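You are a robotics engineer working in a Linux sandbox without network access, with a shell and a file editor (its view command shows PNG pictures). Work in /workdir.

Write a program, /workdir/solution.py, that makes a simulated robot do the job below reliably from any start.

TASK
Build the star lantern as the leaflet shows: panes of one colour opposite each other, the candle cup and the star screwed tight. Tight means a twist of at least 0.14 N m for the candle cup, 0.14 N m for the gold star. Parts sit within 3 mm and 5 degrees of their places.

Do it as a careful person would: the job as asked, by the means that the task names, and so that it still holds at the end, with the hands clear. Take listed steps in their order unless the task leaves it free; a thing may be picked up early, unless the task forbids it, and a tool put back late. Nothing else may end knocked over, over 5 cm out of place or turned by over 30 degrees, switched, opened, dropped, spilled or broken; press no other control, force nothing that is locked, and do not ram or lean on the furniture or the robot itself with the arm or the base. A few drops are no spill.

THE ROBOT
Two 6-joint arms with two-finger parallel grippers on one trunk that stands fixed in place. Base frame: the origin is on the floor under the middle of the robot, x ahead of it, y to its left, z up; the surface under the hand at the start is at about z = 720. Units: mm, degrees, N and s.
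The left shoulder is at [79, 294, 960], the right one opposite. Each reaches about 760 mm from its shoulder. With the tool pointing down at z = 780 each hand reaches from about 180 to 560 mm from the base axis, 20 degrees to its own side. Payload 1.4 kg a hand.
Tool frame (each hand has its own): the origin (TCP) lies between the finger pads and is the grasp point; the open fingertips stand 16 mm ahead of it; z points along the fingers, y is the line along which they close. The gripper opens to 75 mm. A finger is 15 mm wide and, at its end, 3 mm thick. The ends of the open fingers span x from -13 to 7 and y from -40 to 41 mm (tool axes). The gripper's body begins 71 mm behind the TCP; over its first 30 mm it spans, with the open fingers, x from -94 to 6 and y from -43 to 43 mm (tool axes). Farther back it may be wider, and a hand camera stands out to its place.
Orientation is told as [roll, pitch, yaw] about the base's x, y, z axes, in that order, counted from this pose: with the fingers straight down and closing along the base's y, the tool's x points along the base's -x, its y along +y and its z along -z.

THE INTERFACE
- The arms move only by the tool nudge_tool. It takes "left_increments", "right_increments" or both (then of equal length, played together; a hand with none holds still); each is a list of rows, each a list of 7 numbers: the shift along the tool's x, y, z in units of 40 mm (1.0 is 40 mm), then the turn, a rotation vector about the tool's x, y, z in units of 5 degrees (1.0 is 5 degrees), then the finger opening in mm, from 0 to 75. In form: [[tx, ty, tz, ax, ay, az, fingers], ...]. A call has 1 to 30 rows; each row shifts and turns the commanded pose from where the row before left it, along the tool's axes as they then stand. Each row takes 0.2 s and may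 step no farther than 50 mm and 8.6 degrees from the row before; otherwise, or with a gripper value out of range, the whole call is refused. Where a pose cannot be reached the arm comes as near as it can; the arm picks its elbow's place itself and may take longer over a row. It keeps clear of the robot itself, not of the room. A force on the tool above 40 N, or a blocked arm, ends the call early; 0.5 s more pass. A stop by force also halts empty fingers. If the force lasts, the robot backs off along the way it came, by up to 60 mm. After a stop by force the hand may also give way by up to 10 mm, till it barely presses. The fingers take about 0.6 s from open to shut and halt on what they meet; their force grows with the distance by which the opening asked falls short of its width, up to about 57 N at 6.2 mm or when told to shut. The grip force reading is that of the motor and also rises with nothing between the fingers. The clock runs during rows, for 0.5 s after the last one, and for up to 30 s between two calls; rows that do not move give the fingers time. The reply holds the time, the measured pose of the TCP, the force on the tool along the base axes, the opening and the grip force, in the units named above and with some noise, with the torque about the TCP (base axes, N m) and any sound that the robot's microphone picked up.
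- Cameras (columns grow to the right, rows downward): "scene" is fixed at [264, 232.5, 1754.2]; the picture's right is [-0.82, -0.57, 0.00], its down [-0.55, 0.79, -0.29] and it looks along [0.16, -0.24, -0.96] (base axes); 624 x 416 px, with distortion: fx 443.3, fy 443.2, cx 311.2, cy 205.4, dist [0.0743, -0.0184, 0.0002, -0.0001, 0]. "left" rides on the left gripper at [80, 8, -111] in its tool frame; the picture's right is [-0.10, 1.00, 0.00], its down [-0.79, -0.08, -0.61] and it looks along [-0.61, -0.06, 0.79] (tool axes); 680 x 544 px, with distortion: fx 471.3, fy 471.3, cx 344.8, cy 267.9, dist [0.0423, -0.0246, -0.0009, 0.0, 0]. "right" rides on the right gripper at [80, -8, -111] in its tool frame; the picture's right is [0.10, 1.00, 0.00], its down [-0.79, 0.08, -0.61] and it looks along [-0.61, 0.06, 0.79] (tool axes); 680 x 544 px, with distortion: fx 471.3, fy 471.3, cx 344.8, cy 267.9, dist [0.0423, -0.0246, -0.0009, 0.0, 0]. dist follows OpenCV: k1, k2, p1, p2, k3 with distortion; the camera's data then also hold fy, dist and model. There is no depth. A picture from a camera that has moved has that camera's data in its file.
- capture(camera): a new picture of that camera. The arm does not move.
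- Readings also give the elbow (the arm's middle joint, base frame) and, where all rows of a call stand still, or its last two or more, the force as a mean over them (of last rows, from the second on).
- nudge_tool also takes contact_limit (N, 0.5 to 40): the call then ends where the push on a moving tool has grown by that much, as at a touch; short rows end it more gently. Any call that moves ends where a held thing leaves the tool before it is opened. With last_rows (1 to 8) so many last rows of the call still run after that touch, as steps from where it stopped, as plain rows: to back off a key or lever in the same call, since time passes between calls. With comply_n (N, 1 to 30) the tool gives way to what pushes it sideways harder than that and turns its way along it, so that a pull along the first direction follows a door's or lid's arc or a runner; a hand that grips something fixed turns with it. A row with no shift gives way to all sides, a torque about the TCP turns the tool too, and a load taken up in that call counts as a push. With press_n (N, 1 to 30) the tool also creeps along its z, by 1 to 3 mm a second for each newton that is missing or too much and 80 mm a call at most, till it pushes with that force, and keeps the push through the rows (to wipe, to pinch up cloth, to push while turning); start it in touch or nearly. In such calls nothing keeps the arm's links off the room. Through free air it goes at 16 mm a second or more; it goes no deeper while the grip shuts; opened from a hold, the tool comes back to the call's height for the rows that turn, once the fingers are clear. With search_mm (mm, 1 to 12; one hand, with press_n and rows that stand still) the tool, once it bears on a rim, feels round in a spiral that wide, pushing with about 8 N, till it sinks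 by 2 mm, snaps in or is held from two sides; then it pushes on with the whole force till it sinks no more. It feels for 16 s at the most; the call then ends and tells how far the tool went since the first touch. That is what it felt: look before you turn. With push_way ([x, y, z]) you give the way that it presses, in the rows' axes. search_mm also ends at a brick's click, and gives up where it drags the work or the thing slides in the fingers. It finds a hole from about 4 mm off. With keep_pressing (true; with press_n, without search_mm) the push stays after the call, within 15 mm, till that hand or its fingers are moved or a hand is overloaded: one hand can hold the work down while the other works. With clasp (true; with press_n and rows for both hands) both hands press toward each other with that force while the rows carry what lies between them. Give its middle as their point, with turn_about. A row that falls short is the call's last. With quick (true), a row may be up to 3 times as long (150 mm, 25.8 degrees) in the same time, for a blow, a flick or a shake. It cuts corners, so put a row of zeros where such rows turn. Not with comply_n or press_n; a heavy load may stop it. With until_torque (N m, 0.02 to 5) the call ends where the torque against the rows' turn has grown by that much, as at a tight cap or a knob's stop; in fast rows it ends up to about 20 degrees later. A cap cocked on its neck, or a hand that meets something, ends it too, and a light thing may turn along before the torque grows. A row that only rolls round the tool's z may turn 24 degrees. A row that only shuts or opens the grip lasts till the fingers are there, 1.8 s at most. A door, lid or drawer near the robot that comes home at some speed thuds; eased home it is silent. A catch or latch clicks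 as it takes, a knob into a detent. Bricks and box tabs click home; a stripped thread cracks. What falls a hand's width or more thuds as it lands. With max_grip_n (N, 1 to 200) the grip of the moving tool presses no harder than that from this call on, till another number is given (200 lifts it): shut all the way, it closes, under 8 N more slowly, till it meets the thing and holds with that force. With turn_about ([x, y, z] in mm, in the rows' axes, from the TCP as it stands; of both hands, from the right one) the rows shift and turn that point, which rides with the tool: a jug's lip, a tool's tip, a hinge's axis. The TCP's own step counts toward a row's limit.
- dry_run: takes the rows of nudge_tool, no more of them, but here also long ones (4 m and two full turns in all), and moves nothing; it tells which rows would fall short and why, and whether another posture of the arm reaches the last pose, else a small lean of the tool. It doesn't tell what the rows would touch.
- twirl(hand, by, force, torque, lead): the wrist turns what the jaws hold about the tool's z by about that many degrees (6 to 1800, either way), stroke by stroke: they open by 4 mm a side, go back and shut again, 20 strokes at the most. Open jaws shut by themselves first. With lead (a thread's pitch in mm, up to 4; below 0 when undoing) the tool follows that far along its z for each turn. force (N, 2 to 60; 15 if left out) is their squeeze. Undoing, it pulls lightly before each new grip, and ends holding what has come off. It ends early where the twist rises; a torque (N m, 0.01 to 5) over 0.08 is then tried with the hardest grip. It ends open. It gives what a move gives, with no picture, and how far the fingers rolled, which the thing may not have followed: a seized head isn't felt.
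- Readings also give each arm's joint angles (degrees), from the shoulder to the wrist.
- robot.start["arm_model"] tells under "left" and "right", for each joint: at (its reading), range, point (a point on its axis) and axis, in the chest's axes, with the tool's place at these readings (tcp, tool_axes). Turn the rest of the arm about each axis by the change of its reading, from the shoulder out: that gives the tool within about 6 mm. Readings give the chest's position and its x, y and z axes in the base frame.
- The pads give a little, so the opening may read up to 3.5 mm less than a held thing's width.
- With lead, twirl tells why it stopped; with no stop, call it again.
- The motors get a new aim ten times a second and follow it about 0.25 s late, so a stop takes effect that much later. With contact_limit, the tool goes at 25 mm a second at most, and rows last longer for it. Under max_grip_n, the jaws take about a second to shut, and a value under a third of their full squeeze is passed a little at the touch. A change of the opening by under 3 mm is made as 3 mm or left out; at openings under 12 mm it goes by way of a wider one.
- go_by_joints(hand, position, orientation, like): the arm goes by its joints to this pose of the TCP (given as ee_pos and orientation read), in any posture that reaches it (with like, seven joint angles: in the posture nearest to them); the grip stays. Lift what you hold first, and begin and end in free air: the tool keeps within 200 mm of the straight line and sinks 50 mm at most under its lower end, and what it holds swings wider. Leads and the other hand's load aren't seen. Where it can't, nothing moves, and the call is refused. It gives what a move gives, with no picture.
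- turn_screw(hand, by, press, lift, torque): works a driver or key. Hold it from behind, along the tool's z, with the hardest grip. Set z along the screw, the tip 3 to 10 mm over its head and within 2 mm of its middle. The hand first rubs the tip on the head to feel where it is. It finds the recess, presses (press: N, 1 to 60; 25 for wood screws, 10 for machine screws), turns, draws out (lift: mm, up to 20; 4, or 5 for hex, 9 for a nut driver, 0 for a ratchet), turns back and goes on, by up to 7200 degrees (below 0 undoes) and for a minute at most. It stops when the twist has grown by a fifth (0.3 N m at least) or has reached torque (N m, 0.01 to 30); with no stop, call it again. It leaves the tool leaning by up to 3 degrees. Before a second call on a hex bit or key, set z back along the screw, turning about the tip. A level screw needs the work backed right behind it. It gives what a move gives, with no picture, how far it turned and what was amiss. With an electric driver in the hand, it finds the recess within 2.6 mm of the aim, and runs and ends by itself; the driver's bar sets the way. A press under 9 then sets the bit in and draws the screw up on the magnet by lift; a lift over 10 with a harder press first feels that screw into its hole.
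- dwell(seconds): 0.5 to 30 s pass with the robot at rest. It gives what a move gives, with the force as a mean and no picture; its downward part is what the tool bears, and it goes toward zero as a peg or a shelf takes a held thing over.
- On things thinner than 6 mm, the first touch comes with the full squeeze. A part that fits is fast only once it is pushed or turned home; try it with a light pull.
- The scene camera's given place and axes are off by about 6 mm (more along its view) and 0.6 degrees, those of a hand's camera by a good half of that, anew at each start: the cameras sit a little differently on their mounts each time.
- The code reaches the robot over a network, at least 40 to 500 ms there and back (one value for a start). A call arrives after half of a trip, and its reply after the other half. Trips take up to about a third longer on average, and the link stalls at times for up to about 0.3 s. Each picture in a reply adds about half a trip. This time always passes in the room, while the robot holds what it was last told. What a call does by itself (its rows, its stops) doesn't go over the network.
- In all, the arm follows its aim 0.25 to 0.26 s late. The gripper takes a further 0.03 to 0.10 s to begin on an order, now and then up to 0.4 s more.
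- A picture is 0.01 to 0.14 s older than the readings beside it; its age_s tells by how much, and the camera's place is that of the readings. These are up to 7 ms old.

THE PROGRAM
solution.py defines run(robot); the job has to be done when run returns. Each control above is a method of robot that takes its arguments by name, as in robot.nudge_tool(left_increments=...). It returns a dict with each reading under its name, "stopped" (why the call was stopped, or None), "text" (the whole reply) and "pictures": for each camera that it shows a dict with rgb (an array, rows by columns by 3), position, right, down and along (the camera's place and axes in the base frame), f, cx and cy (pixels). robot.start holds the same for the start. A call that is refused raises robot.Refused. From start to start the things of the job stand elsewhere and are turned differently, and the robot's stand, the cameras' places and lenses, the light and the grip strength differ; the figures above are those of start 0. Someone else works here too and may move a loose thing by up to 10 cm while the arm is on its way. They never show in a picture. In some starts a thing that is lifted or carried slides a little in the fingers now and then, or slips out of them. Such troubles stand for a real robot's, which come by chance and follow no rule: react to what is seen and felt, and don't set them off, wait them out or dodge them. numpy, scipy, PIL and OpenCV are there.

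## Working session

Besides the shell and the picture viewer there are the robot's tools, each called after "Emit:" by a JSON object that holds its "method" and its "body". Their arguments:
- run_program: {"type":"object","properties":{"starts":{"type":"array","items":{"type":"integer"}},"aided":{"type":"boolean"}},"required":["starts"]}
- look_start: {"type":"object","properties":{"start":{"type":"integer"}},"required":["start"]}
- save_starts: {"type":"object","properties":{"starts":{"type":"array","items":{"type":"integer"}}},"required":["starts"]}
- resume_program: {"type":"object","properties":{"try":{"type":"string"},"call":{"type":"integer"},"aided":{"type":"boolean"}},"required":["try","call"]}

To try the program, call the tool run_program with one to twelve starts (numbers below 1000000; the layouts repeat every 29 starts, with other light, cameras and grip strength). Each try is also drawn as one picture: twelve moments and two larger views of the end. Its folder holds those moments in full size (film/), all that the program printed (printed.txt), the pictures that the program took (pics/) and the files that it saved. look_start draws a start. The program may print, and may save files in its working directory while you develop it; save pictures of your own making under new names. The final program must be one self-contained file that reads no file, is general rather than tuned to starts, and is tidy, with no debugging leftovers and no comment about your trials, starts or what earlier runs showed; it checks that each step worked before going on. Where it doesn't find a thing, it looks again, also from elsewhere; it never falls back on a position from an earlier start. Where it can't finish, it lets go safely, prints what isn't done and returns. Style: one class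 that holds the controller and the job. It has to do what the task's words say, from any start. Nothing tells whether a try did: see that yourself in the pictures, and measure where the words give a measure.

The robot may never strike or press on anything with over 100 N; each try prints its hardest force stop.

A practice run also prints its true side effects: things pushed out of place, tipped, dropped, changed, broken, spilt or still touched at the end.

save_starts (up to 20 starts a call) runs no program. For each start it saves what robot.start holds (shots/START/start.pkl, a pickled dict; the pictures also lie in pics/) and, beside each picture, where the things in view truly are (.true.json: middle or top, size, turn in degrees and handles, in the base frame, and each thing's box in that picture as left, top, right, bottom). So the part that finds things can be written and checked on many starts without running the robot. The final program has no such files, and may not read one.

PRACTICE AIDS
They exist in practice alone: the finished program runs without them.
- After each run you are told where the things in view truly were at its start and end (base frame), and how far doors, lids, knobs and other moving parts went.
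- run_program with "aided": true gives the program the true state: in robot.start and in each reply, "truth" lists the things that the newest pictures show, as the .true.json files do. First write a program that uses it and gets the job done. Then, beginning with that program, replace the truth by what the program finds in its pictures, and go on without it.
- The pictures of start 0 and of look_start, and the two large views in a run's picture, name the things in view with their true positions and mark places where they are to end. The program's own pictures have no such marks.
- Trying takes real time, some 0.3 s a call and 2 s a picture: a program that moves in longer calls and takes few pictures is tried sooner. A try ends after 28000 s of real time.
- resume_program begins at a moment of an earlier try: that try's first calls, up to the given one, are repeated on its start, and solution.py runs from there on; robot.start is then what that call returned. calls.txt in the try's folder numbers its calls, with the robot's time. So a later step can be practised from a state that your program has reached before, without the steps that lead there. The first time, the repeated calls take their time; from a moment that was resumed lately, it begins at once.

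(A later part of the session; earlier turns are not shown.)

View /workdir/tmp/m.png

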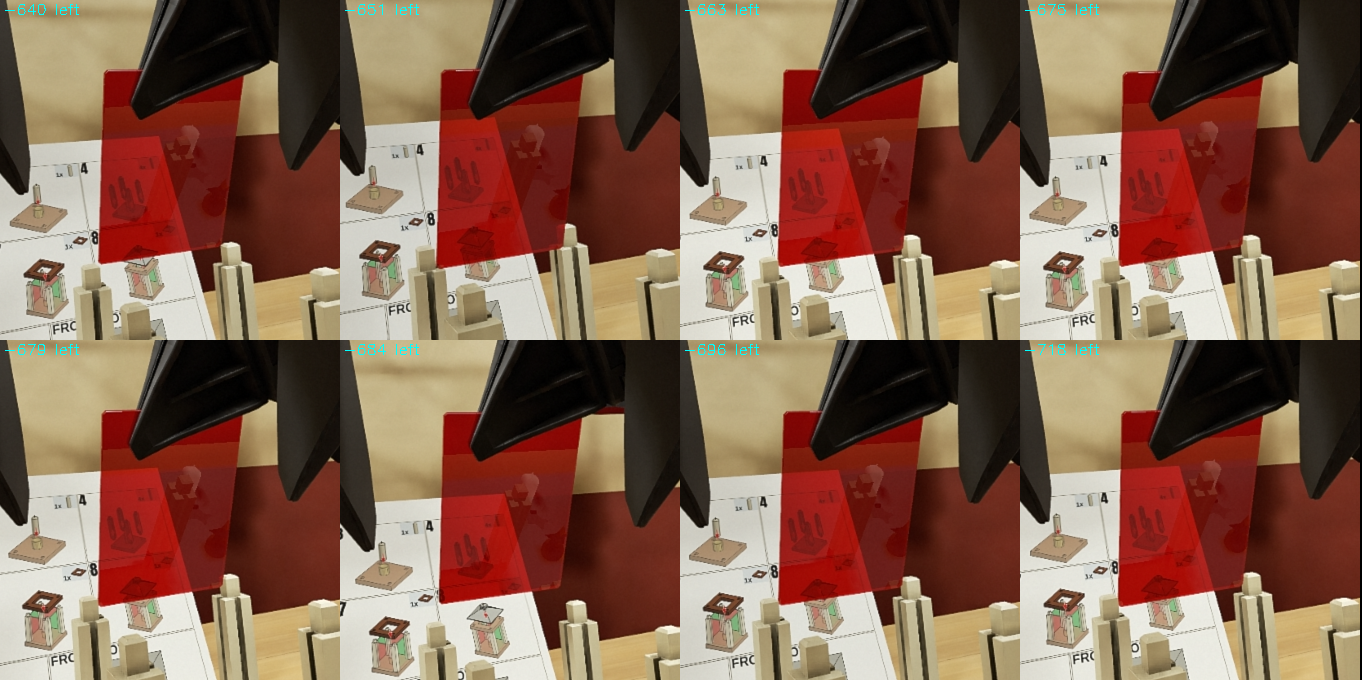

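```bash
cd /workdir; wc -l src/*; cat src/f_fit.py
```

```text
    62 src/a_const.py
   139 src/a_head.py
   129 src/a_parts.py
    33 src/b0_init.py
   184 src/b_arm.py
    45 src/b_kin.py
   150 src/b_plan.py
   276 src/c_look.py
   219 src/c_vision.py
    78 src/d_survey.py
   165 src/e_choose.py
   169 src/e_grip.py
   264 src/f_fit.py
    83 src/f_screw.py
   143 src/f_steps.py
     4 src/z_run.py
  2143 total

    # ---------------------------------------------------------------- fitting a part

    def seat_now(self, seat, supports):
        """A seat of the base's frame, shifted and turned by as much as the parts that bear it stand off their own.

        With None for its supports, the seat is a fixed one in the robot's frame.
        """
        seat = seat if supports is None else self.base.pose @ seat
        if not supports:
            return seat
        due = [square(5, seat[2, 3], *(self.base.pose @ body.seat)[:2, 3]) for body in supports]
        real = np.concatenate([placed(body.pose @ inverse(self.base.pose @ body.seat), top) for body, top in zip(supports, due)])
        due = np.concatenate(due)
        old, new = (points - points.mean(0) for points in (due, real))
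        turn = np.degrees(np.arctan2(np.cross(old, new)[:, 2].sum(), (old * new).sum()))
        return pose(real.mean(0)) @ spun(turn) @ pose(-due.mean(0)) @ seat

    def loosen(self, supports):
        """Allows for the play of the base in its brackets, and of some parts on their seats."""
        supports = supports or []
        self.base.guess = moved(self.board.pose, np.clip(difference(self.base.pose, self.board.pose), -1.2, 1.2))
        self.base.spread = spread((0.6, 0.6, 0.03), (0.03, 0.03, 0.5))
        for body in supports:
            body.guess = self.base.pose @ body.seat
            body.spread = spread(0.3, (0.5, 0.5, 1)) if body.kind == 'post' else spread((0.8, 0.8, 0.3), (0.2, 0.2, 0.8))
        return [self.base, *supports]

    def observe(self, arm, supports, before, shaken=0):
        """Measures the held part, and what it is to be fitted to, with both hands' cameras.

        An earlier measurement is taken in, if there is one. Gives the other hand's view.
        """
        part, views = arm.held, [self.look(self.other(arm)), self.look(arm)]
        part.guess, part.spread = part.pose, self.held_spread(arm)
        if before:
            part.guess = self.forward(arm, arm.joints) @ before.grasp
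            part.spread = 3 * (before.doubt + shaken) + spread(0.25, 0.1)
        expected = part.pose
        self.measure(views, part, self.loosen(supports))
        if part.score < 0.5:
            part.guess, part.spread = expected, 16 * self.held_spread(arm)
            self.measure(views, part, self.loosen(supports))
        if part.score < 0.45 or part.marks < 25:
            part.pose = expected
            raise Setback(f'the {part.kind} is not seen in the hand')
        if sum(body.hits - 0.25 * body.marks for body in self.loosen(supports)) < -15:
            raise Setback('the lantern is not as it was')
        arm.grasp = inverse(self.tool(arm)) @ part.pose
        if part.kind == 'post' and part.pose[:3, 0] @ expected[:3, 0] < 0.7:
            raise Setback('the grooves of the post face another way')
        return views[0]

    def over_mouth(self, arm, mouth, gap):
        """The tool pose from which the shoulder alone swings the held part into a mouth, and the weights of a miss there.

        A pane's swing leads between the posts' tenons first.
        """
        goal = self.reach(arm, mouth @ inverse(arm.grasp))
        if np.isnan(goal).any():
            raise Setback(f'the seat of the {arm.held.kind} is out of reach with this grip')
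        swing = self.jacobian(arm, goal, mouth[:3, 3])[:, 1]
        above, along_swing = self.tool(arm, goal + gap / swing[2] * np.eye(6)[1]), np.eye(6)
        along_swing[:2, 2] = -swing[:2] / swing[2]
        if arm.held.kind == 'pane':
            above = moved(above, (along_swing[:3, 2] @ mouth[:3, 0]) * (gap - 8) * mouth[:3, 0])
        return above, self.tolerance(arm.held) @ along_swing

    def line_up(self, arm, mouth, supports, before, gap, enough=1.4):
        """Measures the held part and corrects it in turn, till it is ready to swing in. Gives the last measurement."""
        part = arm.held
        for attempt in range(7):
            view = self.observe(arm, supports, before)
            above, weights = self.over_mouth(arm, self.seat_now(mouth, supports), gap)
            miss = np.linalg.norm(weights @ difference(above @ arm.grasp, part.pose)) - 0.3 * attempt
            if miss < enough or attempt == 6:
                return Record(grasp=inverse(self.forward(arm, arm.joints)) @ part.pose, doubt=part.doubt, view=view,
                              ready=miss < enough)
            self.aim(arm, above, (above @ arm.grasp)[:3, 3], weights, 8)

    def bring(self, arm, mouth, supports):
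        """Carries the held part over where it meets the lantern and lines it up, as seen from two sides."""
        part, way, before = arm.held, HANDLING[arm.held.kind], None
        self.travel(arm, self.reach(arm, lifted(self.seat_now(mouth, supports), way.hover) @ inverse(arm.grasp)))
        view = self.look(arm)
        part.guess, part.spread = part.pose, self.held_spread(arm)
        self.measure([view], part, self.loosen(supports))
        part.pose = part.guess
        for enough in (3, 1.4):
            if before is None or self.vagueness(part) > 0.5:
                part.spread = 3 * part.doubt
                watched = self.watch(self.other(arm), part.pose[:3, 3] + 10 * Z, [part], avoid=[before.view] if before else [])
                if not (watched or before or supports is None):
                    raise Setback(f'there is no place to watch the {part.kind} from')
            before = self.line_up(arm, mouth, supports, before, way.gap, enough)
        if part.kind == 'pane' and before.ready:
            self.swing(arm, part.pose[2, 3] - self.seat_now(mouth, supports)[2, 3] - 6)
        return before

    def wiggles(self, arm, size):
        """Turns of single joints, to and fro, that shift the held part's foot sideways by about some millimetres."""
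        part, band, turns = arm.held, self.band(arm, arm.joints), []
        effects = self.jacobian(arm, arm.joints, part.pose[:3, 3]) * np.array([1, 1, 1, 0.3, 0.3, 1.5])[:, None]
        across = unit(np.cross(Z, part.pose[:3, 0]))
        for direction in [across] if part.kind == 'pane' else [across, part.pose[:3, 0]]:
            gains = np.abs(direction @ effects[:3])
            joint = (gains / (np.linalg.norm(effects, axis=0) + 0.3) * (1, 0, 0, 1, 1, 1)).argmax()
            turn = (band[joint] + min(size / gains[joint], 2.5)) * np.eye(6)[joint]
            turns += [share * turn for share in (0.6, 0.8, 1, 1, -0.5, -0.7, -0.85, -1, -1, 0.6, 0)]
        return turns

    def swing(self, arm, depth, more=(), level=None):
        """Lowers the held part with the shoulder alone. Till it is below some level, it then goes on by more (depth, wiggle)."""
        part, shoulder = arm.held, np.eye(6)[1]
        rate = -self.jacobian(arm, arm.joints, part.pose[:3, 3])[2, 1]
        start, band = self.resting(arm, arm.joints), self.band(arm, arm.joints)[1]
        turn = 0.8 * band
        for beyond, size in ((0, 0), *more):
            turns = np.linspace(turn, band + (depth + beyond) / rate, 3 if size else 2 + int(abs(depth) / 3))
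            aims = [start + turn * shoulder for turn in turns]
            self.play(arm, aims + [aims[-1] + wiggle for wiggle in (self.wiggles(arm, size) if size else (0, 0))])
            self.check_hold(arm)
            turn = turns[-1]
            if more and part.pose[2, 3] < level:
                return

    def press(self, arm, force, point, steps=4):
        """Leans the joints' aims so that a point on the tool bears on what it touches with a force."""
        lean, band = self.lean(arm, arm.joints, force, point), self.band(arm, arm.joints)
        goal = self.resting(arm, arm.joints) + lean + np.clip(lean, -band, band)
        return self.play(arm, np.linspace(arm.aimed, goal, steps + 1)[1:])

    def swing_in(self, arm, mouth, supports, before):
        """Swings the lined up part down. Tells whether its foot has gone into its hole or grooves, or over its pegs.

        A part that goes in deep tells by the readings; with a leaning pane or a thread it takes a look. A pane is not
        wiggled, as the loose posts would only follow it.
        """
        part, level, lean = arm.held, self.seat_now(mouth, supports)[2, 3], np.arccos(min(mouth[2, 2], 1))
        depth, shallow, felt, seen = part.pose[2, 3] - level, lean > 0.05 or part.kind in THREADED, 0, 2.2
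        if part.kind == 'pane' and supports:
            dip = min((4.1 - 2.9 * np.cos(lean)) / np.tan(lean + 0.01) - 1.45 * np.sin(lean), 4)
            felt, seen = 0.8 * dip, 0.75 * dip - 0.85
            self.swing(arm, depth + 7.5)
        else:
            self.swing(arm, depth + (6 if shallow else 8), ((3, 2.5), (7, 4.5)), level - (4.5 if shallow else 6))
        if level - part.pose[2, 3] > 6 and not shallow:
            return True
        if level - part.pose[2, 3] < felt:
            return False
        try:
            self.observe(arm, supports, before, spread(0.8, 0.4))
        except Setback:
            return False
        off = (part.pose - self.seat_now(mouth, supports))[:3, 3]
        return off[2] < -seen and abs(off @ mouth[:3, 0]) < 2.5 and abs(off @ mouth[:3, 1]) < 3.5

    def enter(self, arm, mouth, supports):
        """Gets the held part's foot in. Where it is held up, it is lifted and tried again a little to one side."""
        part, way = arm.held, HANDLING[arm.held.kind]
        for sides in ((0, 0.5, -0.6), (0, -0.6, 0.8), (0, 1.3, -1.3)):
            before = self.bring(arm, mouth, supports)
            for number, side in enumerate(sides * int(before.ready)):
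                if number or part.kind == 'pane':
                    before = self.line_up(arm, mouth @ pose(side * Y), supports, before, min(way.gap, 7))
                if before.ready and self.swing_in(arm, mouth, supports, before):
                    return
                self.rise(arm, self.seat_now(mouth, supports)[2, 3] + 8)
                before.doubt = before.doubt + spread(0.4, 0.2)
            self.rise(arm, self.seat_now(mouth, supports)[2, 3] + way.hover)
        raise Setback(f'the {part.kind} does not go in')

    def rise(self, arm, level):
        self.relax(arm)
        self.slide(arm, lifted(self.tool(arm), level - arm.held.pose[2, 3]))

    def lower(self, arm, berth, supports):
        """Lowers the held part from its mouth to where it is let go. On a long way down it is set right at times."""
        part, goal = arm.held, berth @ inverse(arm.grasp)
        height, weights = part.pose[2, 3] - berth[2, 3], np.diag([1, 0.8, 0.15, 1, 1, 0.8]) @ self.in_axes(berth)
        for rise in [*np.arange(height - 18, 12, -28), 0]:
            self.slide(arm, lifted(goal, rise))
            left = part.pose[2, 3] - berth[2, 3]
            if rise == 0 or left > rise + 9:
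                break
            self.aim(arm, lifted(goal, rise), part.pose[:3, 3], weights, 3)
        if part.kind == 'pane' and (left > 9 or self.splayed(arm, supports)):
            for rise in np.linspace(left, height + 30, 5)[1:]:
                self.slide(arm, lifted(goal, rise))
            raise Setback('the pane has left its grooves')

    def splayed(self, arm, posts):
        """Whether two posts are forced apart by the pane between them."""
        views, tops = [self.look(self.other(arm), posts)], []
        for post in posts:
            upright = post.guess = post.pose
            post.spread = spread(0.3, (2.5, 2.5, 1.5))
            self.measure(views, post)
            tops.append(placed(post.pose if post.score > 0.55 else upright, 142 * Z))
            post.pose = upright
        return np.linalg.norm(tops[0] - tops[1]) > 106

    def tip_up(self, arm):
        """Opens the fingers round a pane that leans in the mouths of its grooves, and eases it upright with one of them."""
        pane, tool, arm.held, arm.bias = arm.held, lifted(self.tool(arm), -3), None, np.zeros(6)
        self.relax(arm)
        foot, outward = pane.pose[:3, 3], -unit(pane.pose[:3, 2] * (1, 1, 0))
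        lean, side = np.arccos(pane.pose[2, 2]), -np.sign(tool[:3, 1] @ outward)
        wrist = (tool @ inverse(FLANGE))[:3, 3]
        tools = np.array([pose(wrist) @ spun(yaw) @ pose(-wrist) @ tool for yaw in np.arange(-40, 40, 0.25)])
        for opening, share in ((14, 0.9), (22, 0.7), (32, 0.45), (44, 0.2), (44, 0)):
            tips = (tools @ np.array([(x, side * opening / 2, 14, 1) for x in (8.5, -3)]).T)[:, :3].transpose(0, 2, 1) - foot
            misses = np.abs((tips @ outward + tips[..., 2] * np.tan(share * lean)).max(1) + 1.5)
            arm.opening = opening
            self.slide(arm, tools[misses.argmin()], 0.3)
        self.play(arm, [arm.aimed] * 3)
        self.slide(arm, lifted(self.tool(arm), 20))

    def claim(self, arm, places):
        """Keeps the other arm out of the room that this one needs to take its part to some places and let go."""
        tools = places @ inverse(arm.grasp)
        soon = self.reach(arm, np.r_[tools, tools @ pose(-STAND_OFF * Z)])
        arm.soon = soon[self.leeway(soon) > 0]

    def fit_in(self, arm, seat, plan, supports):
        """Puts the held part on its seat and lets go."""
        part = arm.held
        self.claim(arm, self.base.pose @ seat @ np.array([plan.mouth, plan.berth]))
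        self.enter(arm, seat @ plan.mouth, supports)
        if plan.berth[2, 2] < 0.999:
            self.tip_up(arm)
        else:
            self.lower(arm, self.seat_now(seat @ plan.berth, supports), supports)
            if plan.berth[2, 3] == 0:
                self.press(arm, -4 * Z, part.pose[:3, 3])
            self.let_go(arm)
        arm.soon = []
        self.check_seat(arm, part, seat @ plan.turn, supports)

    def sits(self, part, seat, supports, views):
        """Whether some views show a part in its place, within the play of its seat, and what bears it unshaken."""
        part.pose = part.guess = lifted(self.seat_now(seat, supports), part.gap)
        part.spread = spread((1, 1, 2), (0.7, 0.7, 15 if part.kind == 'star' else 3))
        self.measure(views, part, self.loosen(supports))
        off = np.abs(difference(part.pose, part.guess))
        return (part.score > 0.45 and part.marks > 20 and off[:3].max() < 2.5 and off[3:5 + (part.kind == 'post')].max() < 4
                and all(body.score > 0.42 for body in supports if body.marks > 50))

    def check_seat(self, arm, part, seat, supports):
        """Looks whether a part that has been let go sits in its place. If so, it belongs to the lantern from now on."""
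        part.shape, part.pose = SHAPES.get('seated ' + part.kind, part.shape), self.seat_now(seat, supports)
        views, used = [self.look(each, [part]) for each in self.arms], []
        for watcher in [arm, self.other(arm)] * 2 + [None]:
            if self.sits(part, seat, supports, views):
                part.seat, part.carrier, part.firm = seat, self.base, True
                self.base.riders.append(part)
                return
            if watcher:
                part.pose, part.spread = part.guess, spread(2, 2)
                self.watch(watcher, placed(part.pose, 1.5 * part.shape.middle * Z), [part], (215, 270, 330), used, 1.5)
                views = [self.look(watcher, [part])]
                used += views
        part.shape, part.firm = SHAPES[part.kind], False
        raise Setback(f'the {part.kind} is not on its seat')
```

```bash
cd /workdir; cat src/f_steps.py src/f_screw.py src/z_run.py
```

```text
    # ---------------------------------------------------------------- the job

    def make_sure(self, parts):
        """Gives the part that is in a hand, or else those of some parts that are still spare, each of them found."""
        spare = [arm.held for arm in self.arms if arm.held] or [part for part in parts if part.seat is None]
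        for part in spare:
            if part.pose is None or not (part.firm or self.inspect(part)):
                self.locate(part)
        return [part for part in spare if self.on_lantern(part)] or spare

    def fetch(self, plan):
        """Gets the part of a plan into the hand, and sets it down again if the plan is a detour."""
        arm, part = plan.arm, plan.part
        part.pose = part.pose @ plan.taken
        if arm.held:
            arm.grasp = arm.grasp @ plan.taken
        else:
            self.take(arm, part, plan.grip)
        if plan.place is not None:
            self.set_down(arm, plan.place)

    def install(self, parts, seat, supports=()):
        """Puts one of some parts on a seat, by way of the board if it has to be gripped anew."""
        for _ in range(4):
            plan = self.plan(self.make_sure(parts), self.base.pose @ seat)
            self.fetch(plan)
            if plan.place is None:
                return self.fit_in(plan.arm, seat, plan, supports)
        raise Setback(f'no grip on the {parts[0].kind} suits its seat')

    def screw_on(self, part, supports):
        if part.seat is None:
            self.install([part], SEATS[part.kind], supports)
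        self.screw(part, supports)

    def lay_ready(self, part):
        plan = self.plan_ahead(self.make_sure([part])[0])
        if plan:
            self.fetch(plan)
        self.put_back()

    def put_pane(self, colour, turn):
        seat = spun(turn) @ SEATS['pane']
        posts = [post for post in self.posts if np.linalg.norm((post.seat - seat)[:2, 3]) < 60]
        self.install([pane for pane in self.panes if pane.colour == colour], seat, posts)

    def last_look(self):
        """Makes sure that roof and star have stayed in their places."""
        for arm in self.arms:
            self.roof.spread = self.star.spread = spread(2, 2)
            self.watch(arm, self.roof.pose[:3, 3] + 50 * Z, [self.roof, self.star], (270, 330))
        views = [self.look(arm, [self.roof, self.star]) for arm in self.arms]
        if not all(self.sits(part, part.seat, [self.frame], views) for part in (self.roof, self.star)):
            raise Setback('roof and star are not seen in their places')

    def steps(self):
        """The steps of the leaflet, each with its name."""
        posts = (('far right', 0), ('far left', 90), ('near right', -90), ('near left', 180))
        panes = (('far', 'red', -90), ('near', 'red', 90), ('left', 'green', 0), ('right', 'green', 180))
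        return [
            ('finding the parts', self.survey),
            ('the candle cup', lambda: self.install([self.cup], SEATS['cup'])),
            ('screwing the cup tight', lambda: self.screw_on(self.cup, [])),
            ('the candle', lambda: self.install([self.candle], SEATS['candle'])),
            ('laying the gold star ready', lambda: self.lay_ready(self.star)),
            *[(f'the {name} post', lambda turn=turn: self.install(self.posts, spun(turn) @ SEATS['post']))
              for name, turn in posts],
            *[(f'the {name} {colour} pane', partial(self.put_pane, colour, turn)) for name, colour, turn in panes],
            ('the top frame', lambda: self.install([self.frame], SEATS['frame'], self.posts)),
            ('the roof', lambda: self.install([self.roof], SEATS['roof'], [self.frame])),
            ('the gold star', lambda: self.install([self.star], SEATS['star'], [self.roof])),
            ('screwing the star tight', lambda: self.screw_on(self.star, [self.roof])),
            ('the last look', self.last_look),
        ]

    def attempt(self, action):
        """Runs an action. Tells whether it went without a setback."""
        try:
            action()
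            return True
        except (Setback, self.robot.Refused) as setback:
            self.report(f'Setback: {setback}')
            return False
        finally:
            for arm in self.arms:
                arm.soon = []

    @staticmethod
    def report(words):
        print(words)

    def park(self, arm):
        if np.abs(arm.joints - arm.home).max() > 3:
            self.travel(arm, arm.home)

    def go_home(self):
        """Takes the empty hands out of the way, the one that is farther from the lantern first. A full one goes if it has to."""
        arms = sorted(self.arms, key=lambda arm: -np.linalg.norm((self.tool(arm) - self.base.pose)[:2, 3]))
        for arm in arms:
            if not arm.held and not self.attempt(partial(self.park, arm)):
                self.park(self.other(arm))
                self.park(arm)

    def put_back(self):
        """Puts a part that is in a hand down on the board or into its rack."""
        for arm in self.arms:
            if arm.held:
                take, = self.ways_to_take([arm.held])
                self.fetch(self.detour([arm.held], [take], [(take.scores, take.turns)] * 2))

    def persist(self, step):
        """Repeats a step after each setback, with choices that vary more and more. Tells whether it got done.

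        After every second setback, a part that is in a hand is put back, to be gripped anew.
        """
        for number in range(10):
            self.unrest = 0.1 * number
            done = self.attempt(step)
            if self.board:
                self.attempt(self.go_home)
            if done:
                return True
            if number % 2:
                self.attempt(self.put_back)
        return False

    def give_up(self, undone):
        """Puts back what the hands hold, takes them away and says what is left to do."""
        self.persist(self.put_back)
        for arm in self.arms:
            if arm.held and not self.attempt(partial(self.set_down, arm, arm.held.origin)) and arm.held:
                self.attempt(partial(self.let_go, arm))
        if self.board:
            self.attempt(self.go_home)
        self.report('Not done: ' + ', '.join(undone) + '.')

    def build(self):
        steps = self.steps()
        for number, (_, step) in enumerate(steps):
            if not self.persist(step):
                return self.give_up([name for name, _ in steps[number:]])
        self.report('The lantern is built.')

    # ---------------------------------------------------------------- screwing

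    def way_to_turn(self, part):
        """The arm, the grip and the headings that give the longest stroke round a part."""
        yaws, ways = np.arange(180, -180, -10), []
        for arm, (number, (height, tilt)) in itertools.product(self.arms, enumerate(THREADED[part.kind].grips)):
            tools = np.array([held_at(part.pose[:3, 3] + height * Z, yaw, tilt) for yaw in yaws])
            scores = self.ease(arm, tools, HANDLING[part.kind].width, [-4], self.obstacles(arm, [part], partner=False))
            for count in range(3, 12):
                runs = sliding_window_view(scores, count).min(1)
                ways.append((runs.max() + 0.25 * count - 0.1 * number, arm, held_at(height * Z, 0, tilt),
                             yaws[runs.argmax()], yaws[runs.argmax() + count - 1]))
        score, *way = max(ways, key=lambda entry: entry[0])
        if score == -np.inf:
            raise Setback(f'no arm can turn the {part.kind}')
        return way

    def gap_under(self, arm, part, supports):
        """Measures how far a threaded part still stands above its seat. If it is not seen there, it is looked for."""
        views, seat = [self.look(each, [part]) for each in self.arms], part.seat
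        part.guess, part.spread = part.pose, spread((0.6, 0.6, 1), (0.5, 0.5, 25 if part.kind == 'star' else 0.1))
        self.measure(views, part, self.loosen(supports))
        if part.score < 0.4:
            self.base.riders, part.seat, part.carrier = [rider for rider in self.base.riders if rider is not part], None, None
            self.check_seat(arm, part, seat, supports)
            raise Setback(f'the {part.kind} is hard to see on its stud')
        part.gap = part.pose[2, 3] - self.seat_now(seat, supports)[2, 3]
        return part.gap

    def arc(self, arm, part, grip, start, end):
        """The joint path on which a grip goes round a part from one heading to another."""
        postures = self.reach(arm, np.array([pose(part.pose[:3, 3]) @ spun(yaw) @ grip for yaw in np.linspace(start, end, 24)]))
        return np.r_[[arm.joints], postures[1:][np.isfinite(postures[1:]).all(1)]]

    def stroke(self, arm, part, grip, headings, limits):
        """Grips a part and turns it from heading to heading, until the twist twice passes its limit. Gives the twists."""
        tool, twists = pose(part.pose[:3, 3]) @ spun(headings[0]) @ grip, []
        self.aim(arm, tool, tool[:3, 3], np.diag([0.5, 0.7, 0.5, 0.5, 0.5, 0.5]) @ self.in_axes(tool), 5)
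        self.fingers(arm, 0, TURNING_SQUEEZE)
        heading, over = headings[0], 0
        for goal, limit in zip(headings[1:], limits):
            goal = heading - 4 if over else goal
            self.follow(arm, self.arc(arm, part, grip, heading, goal), 0.7, False,
                        (-THREADED[part.kind].push * Z, part.pose[:3, 3]))
            heading = goal
            twists.append(self.reply[arm.name + '_wrist_torque'][2])
            self.note('chunk', heading, twists[-1], limit, difference(self.tool(arm), pose(part.pose[:3, 3]) @ spun(goal) @ grip), self.reply[arm.name + '_wrist_force'])
            over = over + 1 if twists[-1] > limit else 0
            if over == 2:
                break
        self.relax(arm)
        self.fingers(arm, HANDLING[part.kind].width + SPARE)
        self.play(arm, [arm.aimed] * 2)
        part.pose = part.pose @ spun(heading - headings[0])
        self.follow(arm, self.arc(arm, part, grip, heading, headings[0]), learn=False)
        return np.array(twists), over == 2

    def screw(self, part, supports):
        """Turns a part down its thread. Near the end it goes in short steps, until it resists with well over the twist asked.

        The first stroke tells what the arm's own friction adds to the twist that is read.
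        """
        arm, grip, first, last = self.way_to_turn(part)
        width, steps = HANDLING[part.kind].width, np.linspace(first, last, (first - last) // 13 + 2)
        arm.soon = self.arc(arm, part, grip, first, last)[1::7]
        self.come_up(arm, pose(part.pose[:3, 3]) @ spun(first) @ grip, width)
        self.watch(self.other(arm), part.pose[:3, 3], [part])
        gap = self.gap_under(arm, part, supports)
        self.fingers(arm, width + SPARE)
        limits = self.stroke(arm, part, grip, steps, np.inf + steps)[0] + TIGHT
        for number, turned in enumerate(range(first - last, 2500, first - last)):
            gap = self.gap_under(arm, part, supports) if gap < 2.4 or number % 3 == 0 else gap - 1.25 * (first - last) / 360
            self.note('gap', turned, gap)
            near = gap < 1.4 or turned + first - last > 1000
            if self.stroke(arm, part, grip, steps if near else (first, last), limits if near else [np.inf])[1] and gap < 1.2:
                self.slide(arm, self.tool(arm) @ pose(-STAND_OFF * Z))
                arm.soon = []
                return
        raise Setback(f'the {part.kind} does not get tight')

    def note(self, *words):
        pass


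def run(robot):
    LanternBuilder(robot).build()
```

```bash
cd /workdir; cat src/a_head.py src/a_const.py src/a_parts.py src/b0_init.py
```

```text
"""Builds the star lantern with two soft arms, guided by edge models fitted to camera pictures.

Units are mm, degrees, N and s. Poses are 4x4 matrices. Every part has its origin at the middle of its foot.
"""
import itertools
from functools import partial
from types import SimpleNamespace as Record

import cv2
import numpy as np
from numpy.lib.stride_tricks import sliding_window_view
from scipy.sparse.csgraph import dijkstra
from scipy.spatial import ConvexHull
from scipy.spatial.transform import Rotation

cv2.setNumThreads(1)

X, Y, Z = np.eye(3)
DOWN = np.diag([-1.0, 1.0, -1.0])
SQUARE = np.array([(1, 1), (-1, 1), (-1, -1), (1, -1)], float)


def unit(vectors):
    return vectors / np.maximum(np.linalg.norm(vectors, axis=-1, keepdims=True), 1e-9)


def rotation(vector):
    return cv2.Rodrigues(np.radians(np.asarray(vector, float)))[0]


def pose(position=(0, 0, 0), axes=np.eye(3)):
    matrix = np.eye(4)
    matrix[:3, :3], matrix[:3, 3] = axes, position
    return matrix


def spun(angle, axis=Z):
    return pose(axes=rotation(angle * np.asarray(axis, float)))


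def inverse(matrix):
    return np.linalg.inv(matrix)


def placed(matrix, points):
    return np.asarray(points, float) @ matrix[:3, :3].T + matrix[:3, 3]


def difference(new, old):
    """The shift and the turn, in base axes, that take one pose to another."""
    relative = new[:3, :3] @ old[:3, :3].T
    return np.r_[new[:3, 3] - old[:3, 3], np.degrees(cv2.Rodrigues(relative)[0].ravel())]


def moved(matrix, change):
    change = np.r_[change, np.zeros(6 - len(change))]
    return pose(matrix[:3, 3] + change[:3], rotation(change[3:]) @ matrix[:3, :3])


def lifted(matrix, height):
    return pose(height * Z) @ matrix


def held_at(position, yaw, tilt, side=0):
    """A tool pose: fingers down, tipped forward by tilt and then swung round by yaw."""
    return pose(position, rotation(yaw * Z) @ rotation(-tilt * Y) @ rotation(side * X) @ DOWN)


def ramp(values, low, high):
    return np.clip((values - low) / (high - low), 0, 1)


def spread(shift, turn):
    return np.diag(np.r_[np.ones(3) * shift, np.ones(3) * turn] ** 2)


def rectangle(x0, x1, y0, y1, z):
    return np.array([(x1, y1, z), (x0, y1, z), (x0, y0, z), (x1, y0, z)], float)


def square(half, z, x=0, y=0):
    return rectangle(x - half, x + half, y - half, y + half, z)


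def circle(radius, z, count=20):
    angles = np.arange(count) * 2 * np.pi / count
    return np.c_[radius * np.cos(angles), radius * np.sin(angles), np.full(count, z)]


def loop(corners):
    return list(zip(corners, np.roll(corners, -1, axis=0)))


def cage(bottom, top):
    return loop(bottom) + loop(top) + list(zip(bottom, top))


def block(x0, x1, y0, y1, z0, z1):
    return np.r_[rectangle(x0, x1, y0, y1, z0), rectangle(x0, x1, y0, y1, z1)]


def pillar(half, z0, z1, x=0, y=0):
    return np.r_[square(half, z0, x, y), square(half, z1, x, y)]


def drum(radius, z0, z1):
    return np.r_[circle(radius, z0, 10), circle(radius, z1, 10)]


def faces(corners):
    """Fourteen planes (normal, distance), some perhaps repeated, that bound the convex hull of some corners."""
    planes = ConvexHull(corners).equations * [1, 1, 1, -1]
    return np.resize(planes[np.unique(planes.round(2) + 0.0, axis=0, return_index=True)[1]], (14, 4))


def filling(corners):
    """The corners of a convex solid and a coarse grid of points in it."""
    ticks = [np.linspace(low, high, int((high - low) / 15) + 2) for low, high in zip(corners.min(0), corners.max(0))]
    grid, planes = np.stack(np.meshgrid(*ticks), -1).reshape(-1, 3), faces(corners)
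    return np.r_[corners, grid[(grid @ planes[:, :3].T - planes[:, 3]).max(1) < 0.5]]


def shape(edges=(), solids=(), rods=(), **more):
    """Edges and round walls (radius, foot, top) show in pictures; convex solids hide and obstruct."""
    boxes = [block(*np.c_[solid.min(0), solid.max(0)].ravel()) for solid in solids]
    cloud = np.concatenate([filling(solid) for solid in solids]) if 'colour' in more else None
    return Record(edges=np.array(edges, float).reshape(-1, 2, 3), rods=rods, boxes=np.reshape(boxes, (-1, 8, 3)),
                  planes=np.reshape([faces(solid) for solid in solids], (-1, 14, 4)), solids=solids, cloud=cloud, **more)


def solids_of(bodies):
    """The planes and bounding corners of some bodies' solids in the base frame, widened by each body's blur."""
    planes, boxes = [], []
    for body in bodies:
        normals = body.shape.planes[..., :3] @ body.pose[:3, :3].T
        distances = body.shape.planes[..., 3] + normals @ body.pose[:3, 3] + getattr(body, 'blur', 0)
        planes.append(np.dstack([normals, distances]))
        boxes.append(placed(body.pose, body.shape.boxes))
    return np.concatenate(planes), np.concatenate(boxes)


# The arm: each joint's plane of turning and its offset from the joint before, and the tool on the last one.
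HINGES = [(0, 1), (2, 0), (2, 0), (2, 0), (1, 2), (0, 1)]
LINKS = np.array([(0, 0, 0), (20, 0, 0), (0, 0, 264), (245, 0, 60), (0, 0, -74), (0, 0, 0)], float)
FLANGE = pose((-44, 0, -166.35), DOWN)
LOWEST, HIGHEST = np.array([-140, -80, -58, -175, -86, -115]), np.array([140, 112, 82, -5, 86, 115])
FRICTION, LOAD_FRICTION = np.array([0.52, 0.05, 0.5, 0.62, 0.72, 0.8]), np.array([0, 1.5, 0.55, 0.5, 0.6, 0])
BACKLASH, THROW = np.array([0.065, 0.02, 0.02, 0.02, 0.03, 0.03]), np.array([0.25, 360, 360, 360, 360, 360])
SAG = np.array([0, 0.2, 0.15, 0.07, 0.35, 0])
STIFFNESS = np.radians([80e3, 80e3, 80e3, 12e3, 12e3, 12e3])

# How far the true arm may be from its readings: stand, joint offsets, sag under load, play under load, free play.
ARM_DOUBT = np.array([11, 8, 3, 0.2, 0.2, 0.4, 0.8, 0.8, 1.0, 2.2, 2.2, 2.2, 0, 0.5, 0.5, 0.6, 0.5, 0.2,
                      0, 0, 0, 0.3, 0.4, 0.3, 0.15, 0.1, 0.1, 0.2, 0.3, 0.35])

# A finger's outline as its own camera sees it, with y counted from the finger's inner face.
FINGER_OUTLINE = np.array([(9.3, 24.1, -56.5), (8.6, 15.8, -34.5), (8.1, 7.6, -13.7), (8, 5.1, 0.7), (7.8, 3, 13.5),
                           (7.8, 0.2, 12.5), (-2.6, 0.2, 12.7), (-13.9, 0.3, 1.1), (-24.5, 0.8, -11.4),
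                           (-41.9, 2.1, -30.7)])
# Its cross sections: z, far edge x, thickness.
FINGER_SECTIONS = np.array([(14, -3, 3), (-14, -27, 8), (-35, -48, 16), (-60, -88, 26), (-70, -88, 27)], float)


def finger_shape(sign):
    cuts = [rectangle(far, 8.5, 0, sign * thickness, z) for z, far, thickness in FINGER_SECTIONS]
    return shape(solids=[np.r_[a, b] for a, b in zip(cuts, cuts[1:])])


def finger_balls():
    """Balls (x, y, z, radius) that fill a finger."""
    balls = []
    for z in (12.5, 7, 1, -6, -14, -23, -33, -45, -58):
        far, thickness = (np.interp(-z, -FINGER_SECTIONS[:, 0], FINGER_SECTIONS[:, n]) for n in (1, 2))
        radius = thickness / 2
        count = int((8.5 - far) / (thickness + 4)) + 2
        balls += [(x, radius, z, radius) for x in np.linspace(8.5 - radius, far + radius, count)]
    return np.array(balls)


FINGERS = {sign: finger_shape(sign) for sign in (-1, 1)}
FINGER_BALLS = finger_balls()
PALM = shape(solids=[block(-94, 10, -66, 66, -101, -62)])

# Solids and balls of the links, by the frame that they ride on: shoulder, elbow, wrist pitch, tool.
LINK_SHAPES = {
    0: shape(solids=[block(-45, 45, -42, 42, -40, 310)]),
    1: shape(solids=[block(-20, 275, -32, 32, 25, 95)]),
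    2: shape(solids=[block(-32, 70, -34, 34, -40, 32), block(30, 102, -30, 30, -104, -40)]),
    4: shape(solids=[block(-94, 10, -45, 45, -101, -61), drum(30, -196, -101) + (-44, 0, 0),
                     block(-20, 100, -10, 10, -132, -118), block(72, 106, -24, 24, -140, -104)]),
}
LINK_BALLS = {
    1: np.array([(x, 0, 60, 46) for x in range(0, 241, 40)], float),
    2: np.array([(0, 0, 0, 48), (40, 0, -20, 42), (55, 0, -74, 39), (80, 0, -74, 39)], float),
    4: np.array([(x, y, -83, 20) for x in (-76, -53, -31, -9) for y in (-27, 0, 27)]
                + [(-44, 0, z, 32) for z in (-115, -140, -166)] + [(x, 0, -125, 10) for x in (0, 20, 40, 60)]
                + [(88, y, -121, 22) for y in (-6, 6)], float),
}

STAND_OFF = 45
SPARE = 16


def board_shape():
    """The board with its racks, holders and corner brackets. Its origin lies under the middle of the base."""
    racks = [block(-148, -112, 176, 404, 0, 13.7), block(-175, -65, -400.3, -209.3, 0, 19.9)]
    edges = loop(rectangle(-214.8, 124.8, -419.8, 419.8, 0))
    edges += [edge for rack in racks for edge in cage(rack[:4], rack[4:])]
    edges += [edge for radius in (12.5, 18.1) for edge in loop(circle(radius, 7) + (-159.8, -139.8, 0))]
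    solids = racks + [drum(18, 0, 7) + (-160, -140, 0), pillar(2.5, 0, 6, -80, -140), block(-215, 125, -420, 420, -9, 0)]
    for signs in SQUARE:
        corners = np.array([(66, 36), (75.7, 36), (75.7, 75.7), (36, 75.7), (36, 66)]) * signs
        top = np.c_[corners, np.full(5, 7.7)]
        edges += loop(top)[:4] + loop(top * (1, 1, 0))[:4]
        solids += [block(top[2, 0], end[0], top[2, 1], end[1], 0, 8) for end in top[::4]]
    return shape(edges, solids)


def plate_edges(hole):
    holes = [edge for corner in 50 * SQUARE for z in (0.3, 17.7) for edge in loop(square(hole, z, *corner))]
    return cage(square(64.9, 0.3), square(64.9, 17.7)) + holes


def post_shape():
    """A post with tenons at both ends and grooves in its -x and +y faces."""
    edges = cage(square(9.9, 14), square(9.9, 142)) + cage(square(5, 1), square(5, 155))
    for side in (-2.05, 2.05):
        edges += [((-9.9, side, 14), (-9.9, side, 142)), ((side, 9.9, 14), (side, 9.9, 142))]
    return shape(edges, [pillar(9.9, 14, 142), pillar(5, 0.5, 155.5)], colour='post', middle=78)


def star_shape():
    angles, radii = np.arange(10) * np.pi / 5, np.tile([22, 9.5], 5)
    rim, hubs = np.c_[radii * np.sin(angles), 0 * angles, 33 + radii * np.cos(angles)], [(0, 5, 33), (0, -5, 33)]
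    edges = loop(rim) + loop(circle(12.9, 1.2)) + loop(circle(12.9, 14.8))
    edges += [(corner, hub) for corner in rim[::2] for hub in hubs]
    points = [np.r_[rim[[n - 1, n, n + 1]], hubs] for n in range(0, 10, 2)]
    return shape(edges, [drum(13, 0.5, 15.5)] + points, [(12.9, 1.2, 14.8)], colour='brass', middle=22)


def pane_shape(seated=False):
    """A pane. Once it is seated, only its top shows well."""
    corners = block(-44, 44, -1.45, 1.45, 0, 127)
    return shape(loop(corners[4:]) if seated else cage(corners[:4], corners[4:]), [corners], colour='glass', middle=63.5)


SHAPES = {
    'board': board_shape(),
    'base': shape(plate_edges(5.5) + loop(circle(3, 27, 8)), [pillar(64.9, 0, 17.7), drum(3, 17, 27)], [(3, 18, 27)],
                  colour='wood', middle=9),
    'cup': shape(loop(circle(16, 0.2)) + loop(circle(16, 29.8)) + loop(circle(13, 29.8)), [drum(16, 0, 29.8)],
                 [(16, 0, 30)], colour='brass', middle=15),
    'candle': shape(loop(circle(11, 0)) + loop(circle(11, 68.5)), [drum(11, 0, 68.5), drum(7, 68, 72), drum(1, 72, 80)],
                    [(11, 0, 68.5)], colour='wax', middle=36),
    'post': post_shape(),
    'pane': pane_shape(),
    'seated pane': pane_shape(True),
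    'frame': shape(plate_edges(5.8) + cage(square(35.2, 0.3), square(35.2, 17.7)),
                   [placed(spun(90 * n), block(35.2, 64.9, -64.9, 64.9, 0.3, 17.7)) for n in range(4)],
                   colour='wood', middle=9),
    'roof': shape(cage(square(72.4, 12), square(14.9, 47)) + cage(square(14.9, 47), square(14.9, 69))[4:]
                  + loop(circle(3, 77.5, 8)),
                  [np.r_[square(72.4, 10), square(72.4, 12), square(14.9, 47)], pillar(14.9, 47, 69),
                   pillar(34, 0, 10), drum(3, 69, 77.5)], [(3, 69, 77.5)], colour='tin', middle=30),
    'star': star_shape(),
}

# Room to keep out of, in the board's frame: the table, the leaflet behind the board and what lies beside it.
SURROUNDINGS = shape(solids=[block(-900, 600, -1200, 1200, -200, -9), block(-20, 500, -800, -445, -9, 135),
                             np.r_[rectangle(138, 600, -330, 330, -9), rectangle(215, 600, -330, 330, 300)]])

# The racks: where a part stands in each socket, how deep that is, and the turns in which it fits.
RACKS = {'post': Record(sockets=[pose((-130, 200 + 60 * n, 0)) for n in range(4)], depth=14, turns=4),
         'pane': Record(sockets=[pose((-120, -225 - 52 * n, 0)) for n in range(4)], depth=20, turns=1)}


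def handling(kind, width, spots, yaws, tilts, turns, best_tilt, backs=(0,), lift=30, gap=5, hover=22, falls=(), **more):
    """The grips on a part (tool poses in its frame), how handy each is, and the turns that leave the part alike."""
    planes = solids_of([Record(shape=PALM, pose=np.eye(4), blur=3)] + [
        Record(shape=form, pose=pose(sign * (width / 2 + 1.5) * Y)) for sign, form in FINGERS.items()])[0]
    grips, merits = [], []
    for spot, yaw, tilt, back in itertools.product(spots, yaws, tilts, backs):
        grip = held_at(spot, yaw, tilt) @ pose(-back * Z)
        points = placed(inverse(grip), SHAPES[kind].cloud)
        if (planes[..., :3] @ points.T - planes[..., 3:]).max(1).min() > 0:
            grips.append(grip)
            merits.append(-abs(tilt - best_tilt) / 150 - 0.3 * spots.index(spot) / (len(spots) + 3) - 0.03 * back)
    return Record(width=width, grips=np.array(grips), merits=np.array(merits), turns=np.array(turns), lift=lift, gap=gap,
                  hover=hover, falls=list(falls), **more)


def all_round(count):
    return [spun(360 * n / count) for n in range(count)]


def heights(*values):
    return [(0, 0, value) for value in values]


# The lift clears a part's rack, the entry is how far above its seat a part first meets the lantern, and the
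# slack (shifts and turns in its own axes) is how far it may be off there. The part is brought to the hover and
# lined up at the gap, both counted from there. The stances are the ways in which it comes to rest: its tip,
# its roll and the height of its middle. The falls are further stances, after a drop or on the board's edge.
HANDLING = {
    'cup': handling('cup', 32, heights(21, 25), [0], range(-40, 131, 5), all_round(24), 35, weight=0.4, entry=9,
                    slack=(0.5, 0.5, 2.5, 1.2, 1.2, 30), stances=[(0, 0, 15)], falls=[(90, 0, 16)]),
    'candle': handling('candle', 22, heights(52, 58), [0], range(-40, 91, 10), all_round(24), 35, (0, 6), weight=0.25,
                       entry=16, slack=(0.8, 0.8, 2.5, 2, 2, 30), stances=[(0, 0, 36)], falls=[(90, 0, 11)]),
    'post': handling('post', 20, heights(112, 128, 95), range(0, 360, 90), range(-90, 91, 10),
                     [np.eye(4), pose(156 * Z) @ spun(180, unit(Y - X))], 35, (0, 8), weight=0.3, lift=34, entry=14,
                     slack=(0.65, 0.65, 2.5, 1.2, 1.2, 1.5), stances=[(90, 0, 10), (90, 180, 10)]),
    'pane': handling('pane', 3, [(x, 0, z) for z in (110, 102, 118) for x in (0, 15, -15)], [0], range(-90, 96, 5), all_round(2),
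                     60, weight=0.4, lift=40, entry=128, gap=19, hover=28, slack=(0.8, 0.45, 2.5, 1.2, 0.8, 0.4), stances=[]),
    'frame': handling('frame', 30, [(x, y, z) for z in (17, 20) for x in (0, 10, -10) for y in (50, -50)], [0],
                      range(-40, 61, 10), all_round(4), 30, weight=1.0, entry=14, gap=6,
                      slack=(0.65, 0.65, 2.5, 0.8, 0.8, 0.5), stances=[(0, 0, 9)]),
    'roof': handling('roof', 30, heights(62, 66), [0], range(-50, 101, 5), all_round(4), 35, weight=1.5, entry=10, gap=6,
                     slack=(0.6, 0.6, 2.5, 1, 1, 0.8), stances=[(0, 0, 30)]),
    'star': handling('star', 26, heights(12, 17, 6), (0, 60, 75, 90, 105, 120), range(-140, 151, 10), all_round(2), 80, (0, 5, 9),
                     weight=0.3, entry=9, slack=(0.5, 0.5, 2.5, 1.2, 1.2, 30), stances=[(0, 0, 22), (105, 11, 9.8)],
                     falls=[(105, -11, 9.8), (90, 10, 8), (90, -10, 8), (110, 25, 12), (110, -25, 12)]),
}

# Where each part belongs in the base's frame. Posts and panes are given by the turn about the base's middle.
SEATS = {'cup': pose(18 * Z), 'candle': pose(32 * Z), 'post': pose((50, -50, 4)), 'pane': pose((0, 50, 18)),
         'frame': pose(146 * Z), 'roof': pose(154 * Z), 'star': pose(223 * Z)}

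# The parts that are screwed on: the heights and tilts of the grips that may turn them, and the push that steadies them.
TURNING_SQUEEZE, TIGHT = 28, 0.22
THREADED = {'cup': Record(grips=[(23, 35), (23, 45), (24, 53), (23, 20)], push=2), 'star': Record(grips=[(12.5, 80), (13, 88)], push=4)}


class Setback(Exception):
    """A step has gone wrong and has to be begun again."""


class LanternBuilder:
    """Drives the robot through the steps of the leaflet."""

    def __init__(self, robot):
        self.robot = robot
        self.random = np.random.default_rng(0)
        self.arms = [self.arm_of('left', 1), self.arm_of('right', -1)]
        self.things, self.greys, self.unrest = [], {}, 0
        self.board = self.base = self.scene_pose = None
        self.read(robot.start)
        for arm in self.arms:
            self.find_mount(arm, self.view_of(robot.start['pictures'][arm.name], arm.name))

    def arm_of(self, name, side):
        points = np.array(self.robot.start['arm_model'][name]['point']) + self.robot.start['chest position']
        return Record(name=name, side=side, foot=np.r_[points[0, :2], points[1, 2]], joints=np.zeros(6), motors=np.zeros(6),
                      home=np.array([38.0 * side, -12, 14, -28, 0, 0]), opening=75, squeeze=15, held=None, grasp=None,
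                      grasp_doubt=None, aimed=None, soon=[], stop=None, adrift=False,
                      errors=np.zeros(30), doubt=np.diag(ARM_DOUBT ** 2), mount=None, mount_score=-1, lens=None,
                      wear=np.ones(6), bias=np.zeros(6), kick=np.tile([1.4, 1.15, 1.15, 1.1, 1.2, 1.15], (2, 1)))

    def add(self, kind, where=None):
        part = Record(kind=kind, shape=SHAPES[kind], colour=getattr(SHAPES[kind], 'colour', None), pose=where, guess=where,
                      spread=spread(1, 1), firm=where is not None, origin=where, seat=None, riders=[], carrier=None,
                      gap=4 * (kind in THREADED))
        self.things.append(part)
        return part
```

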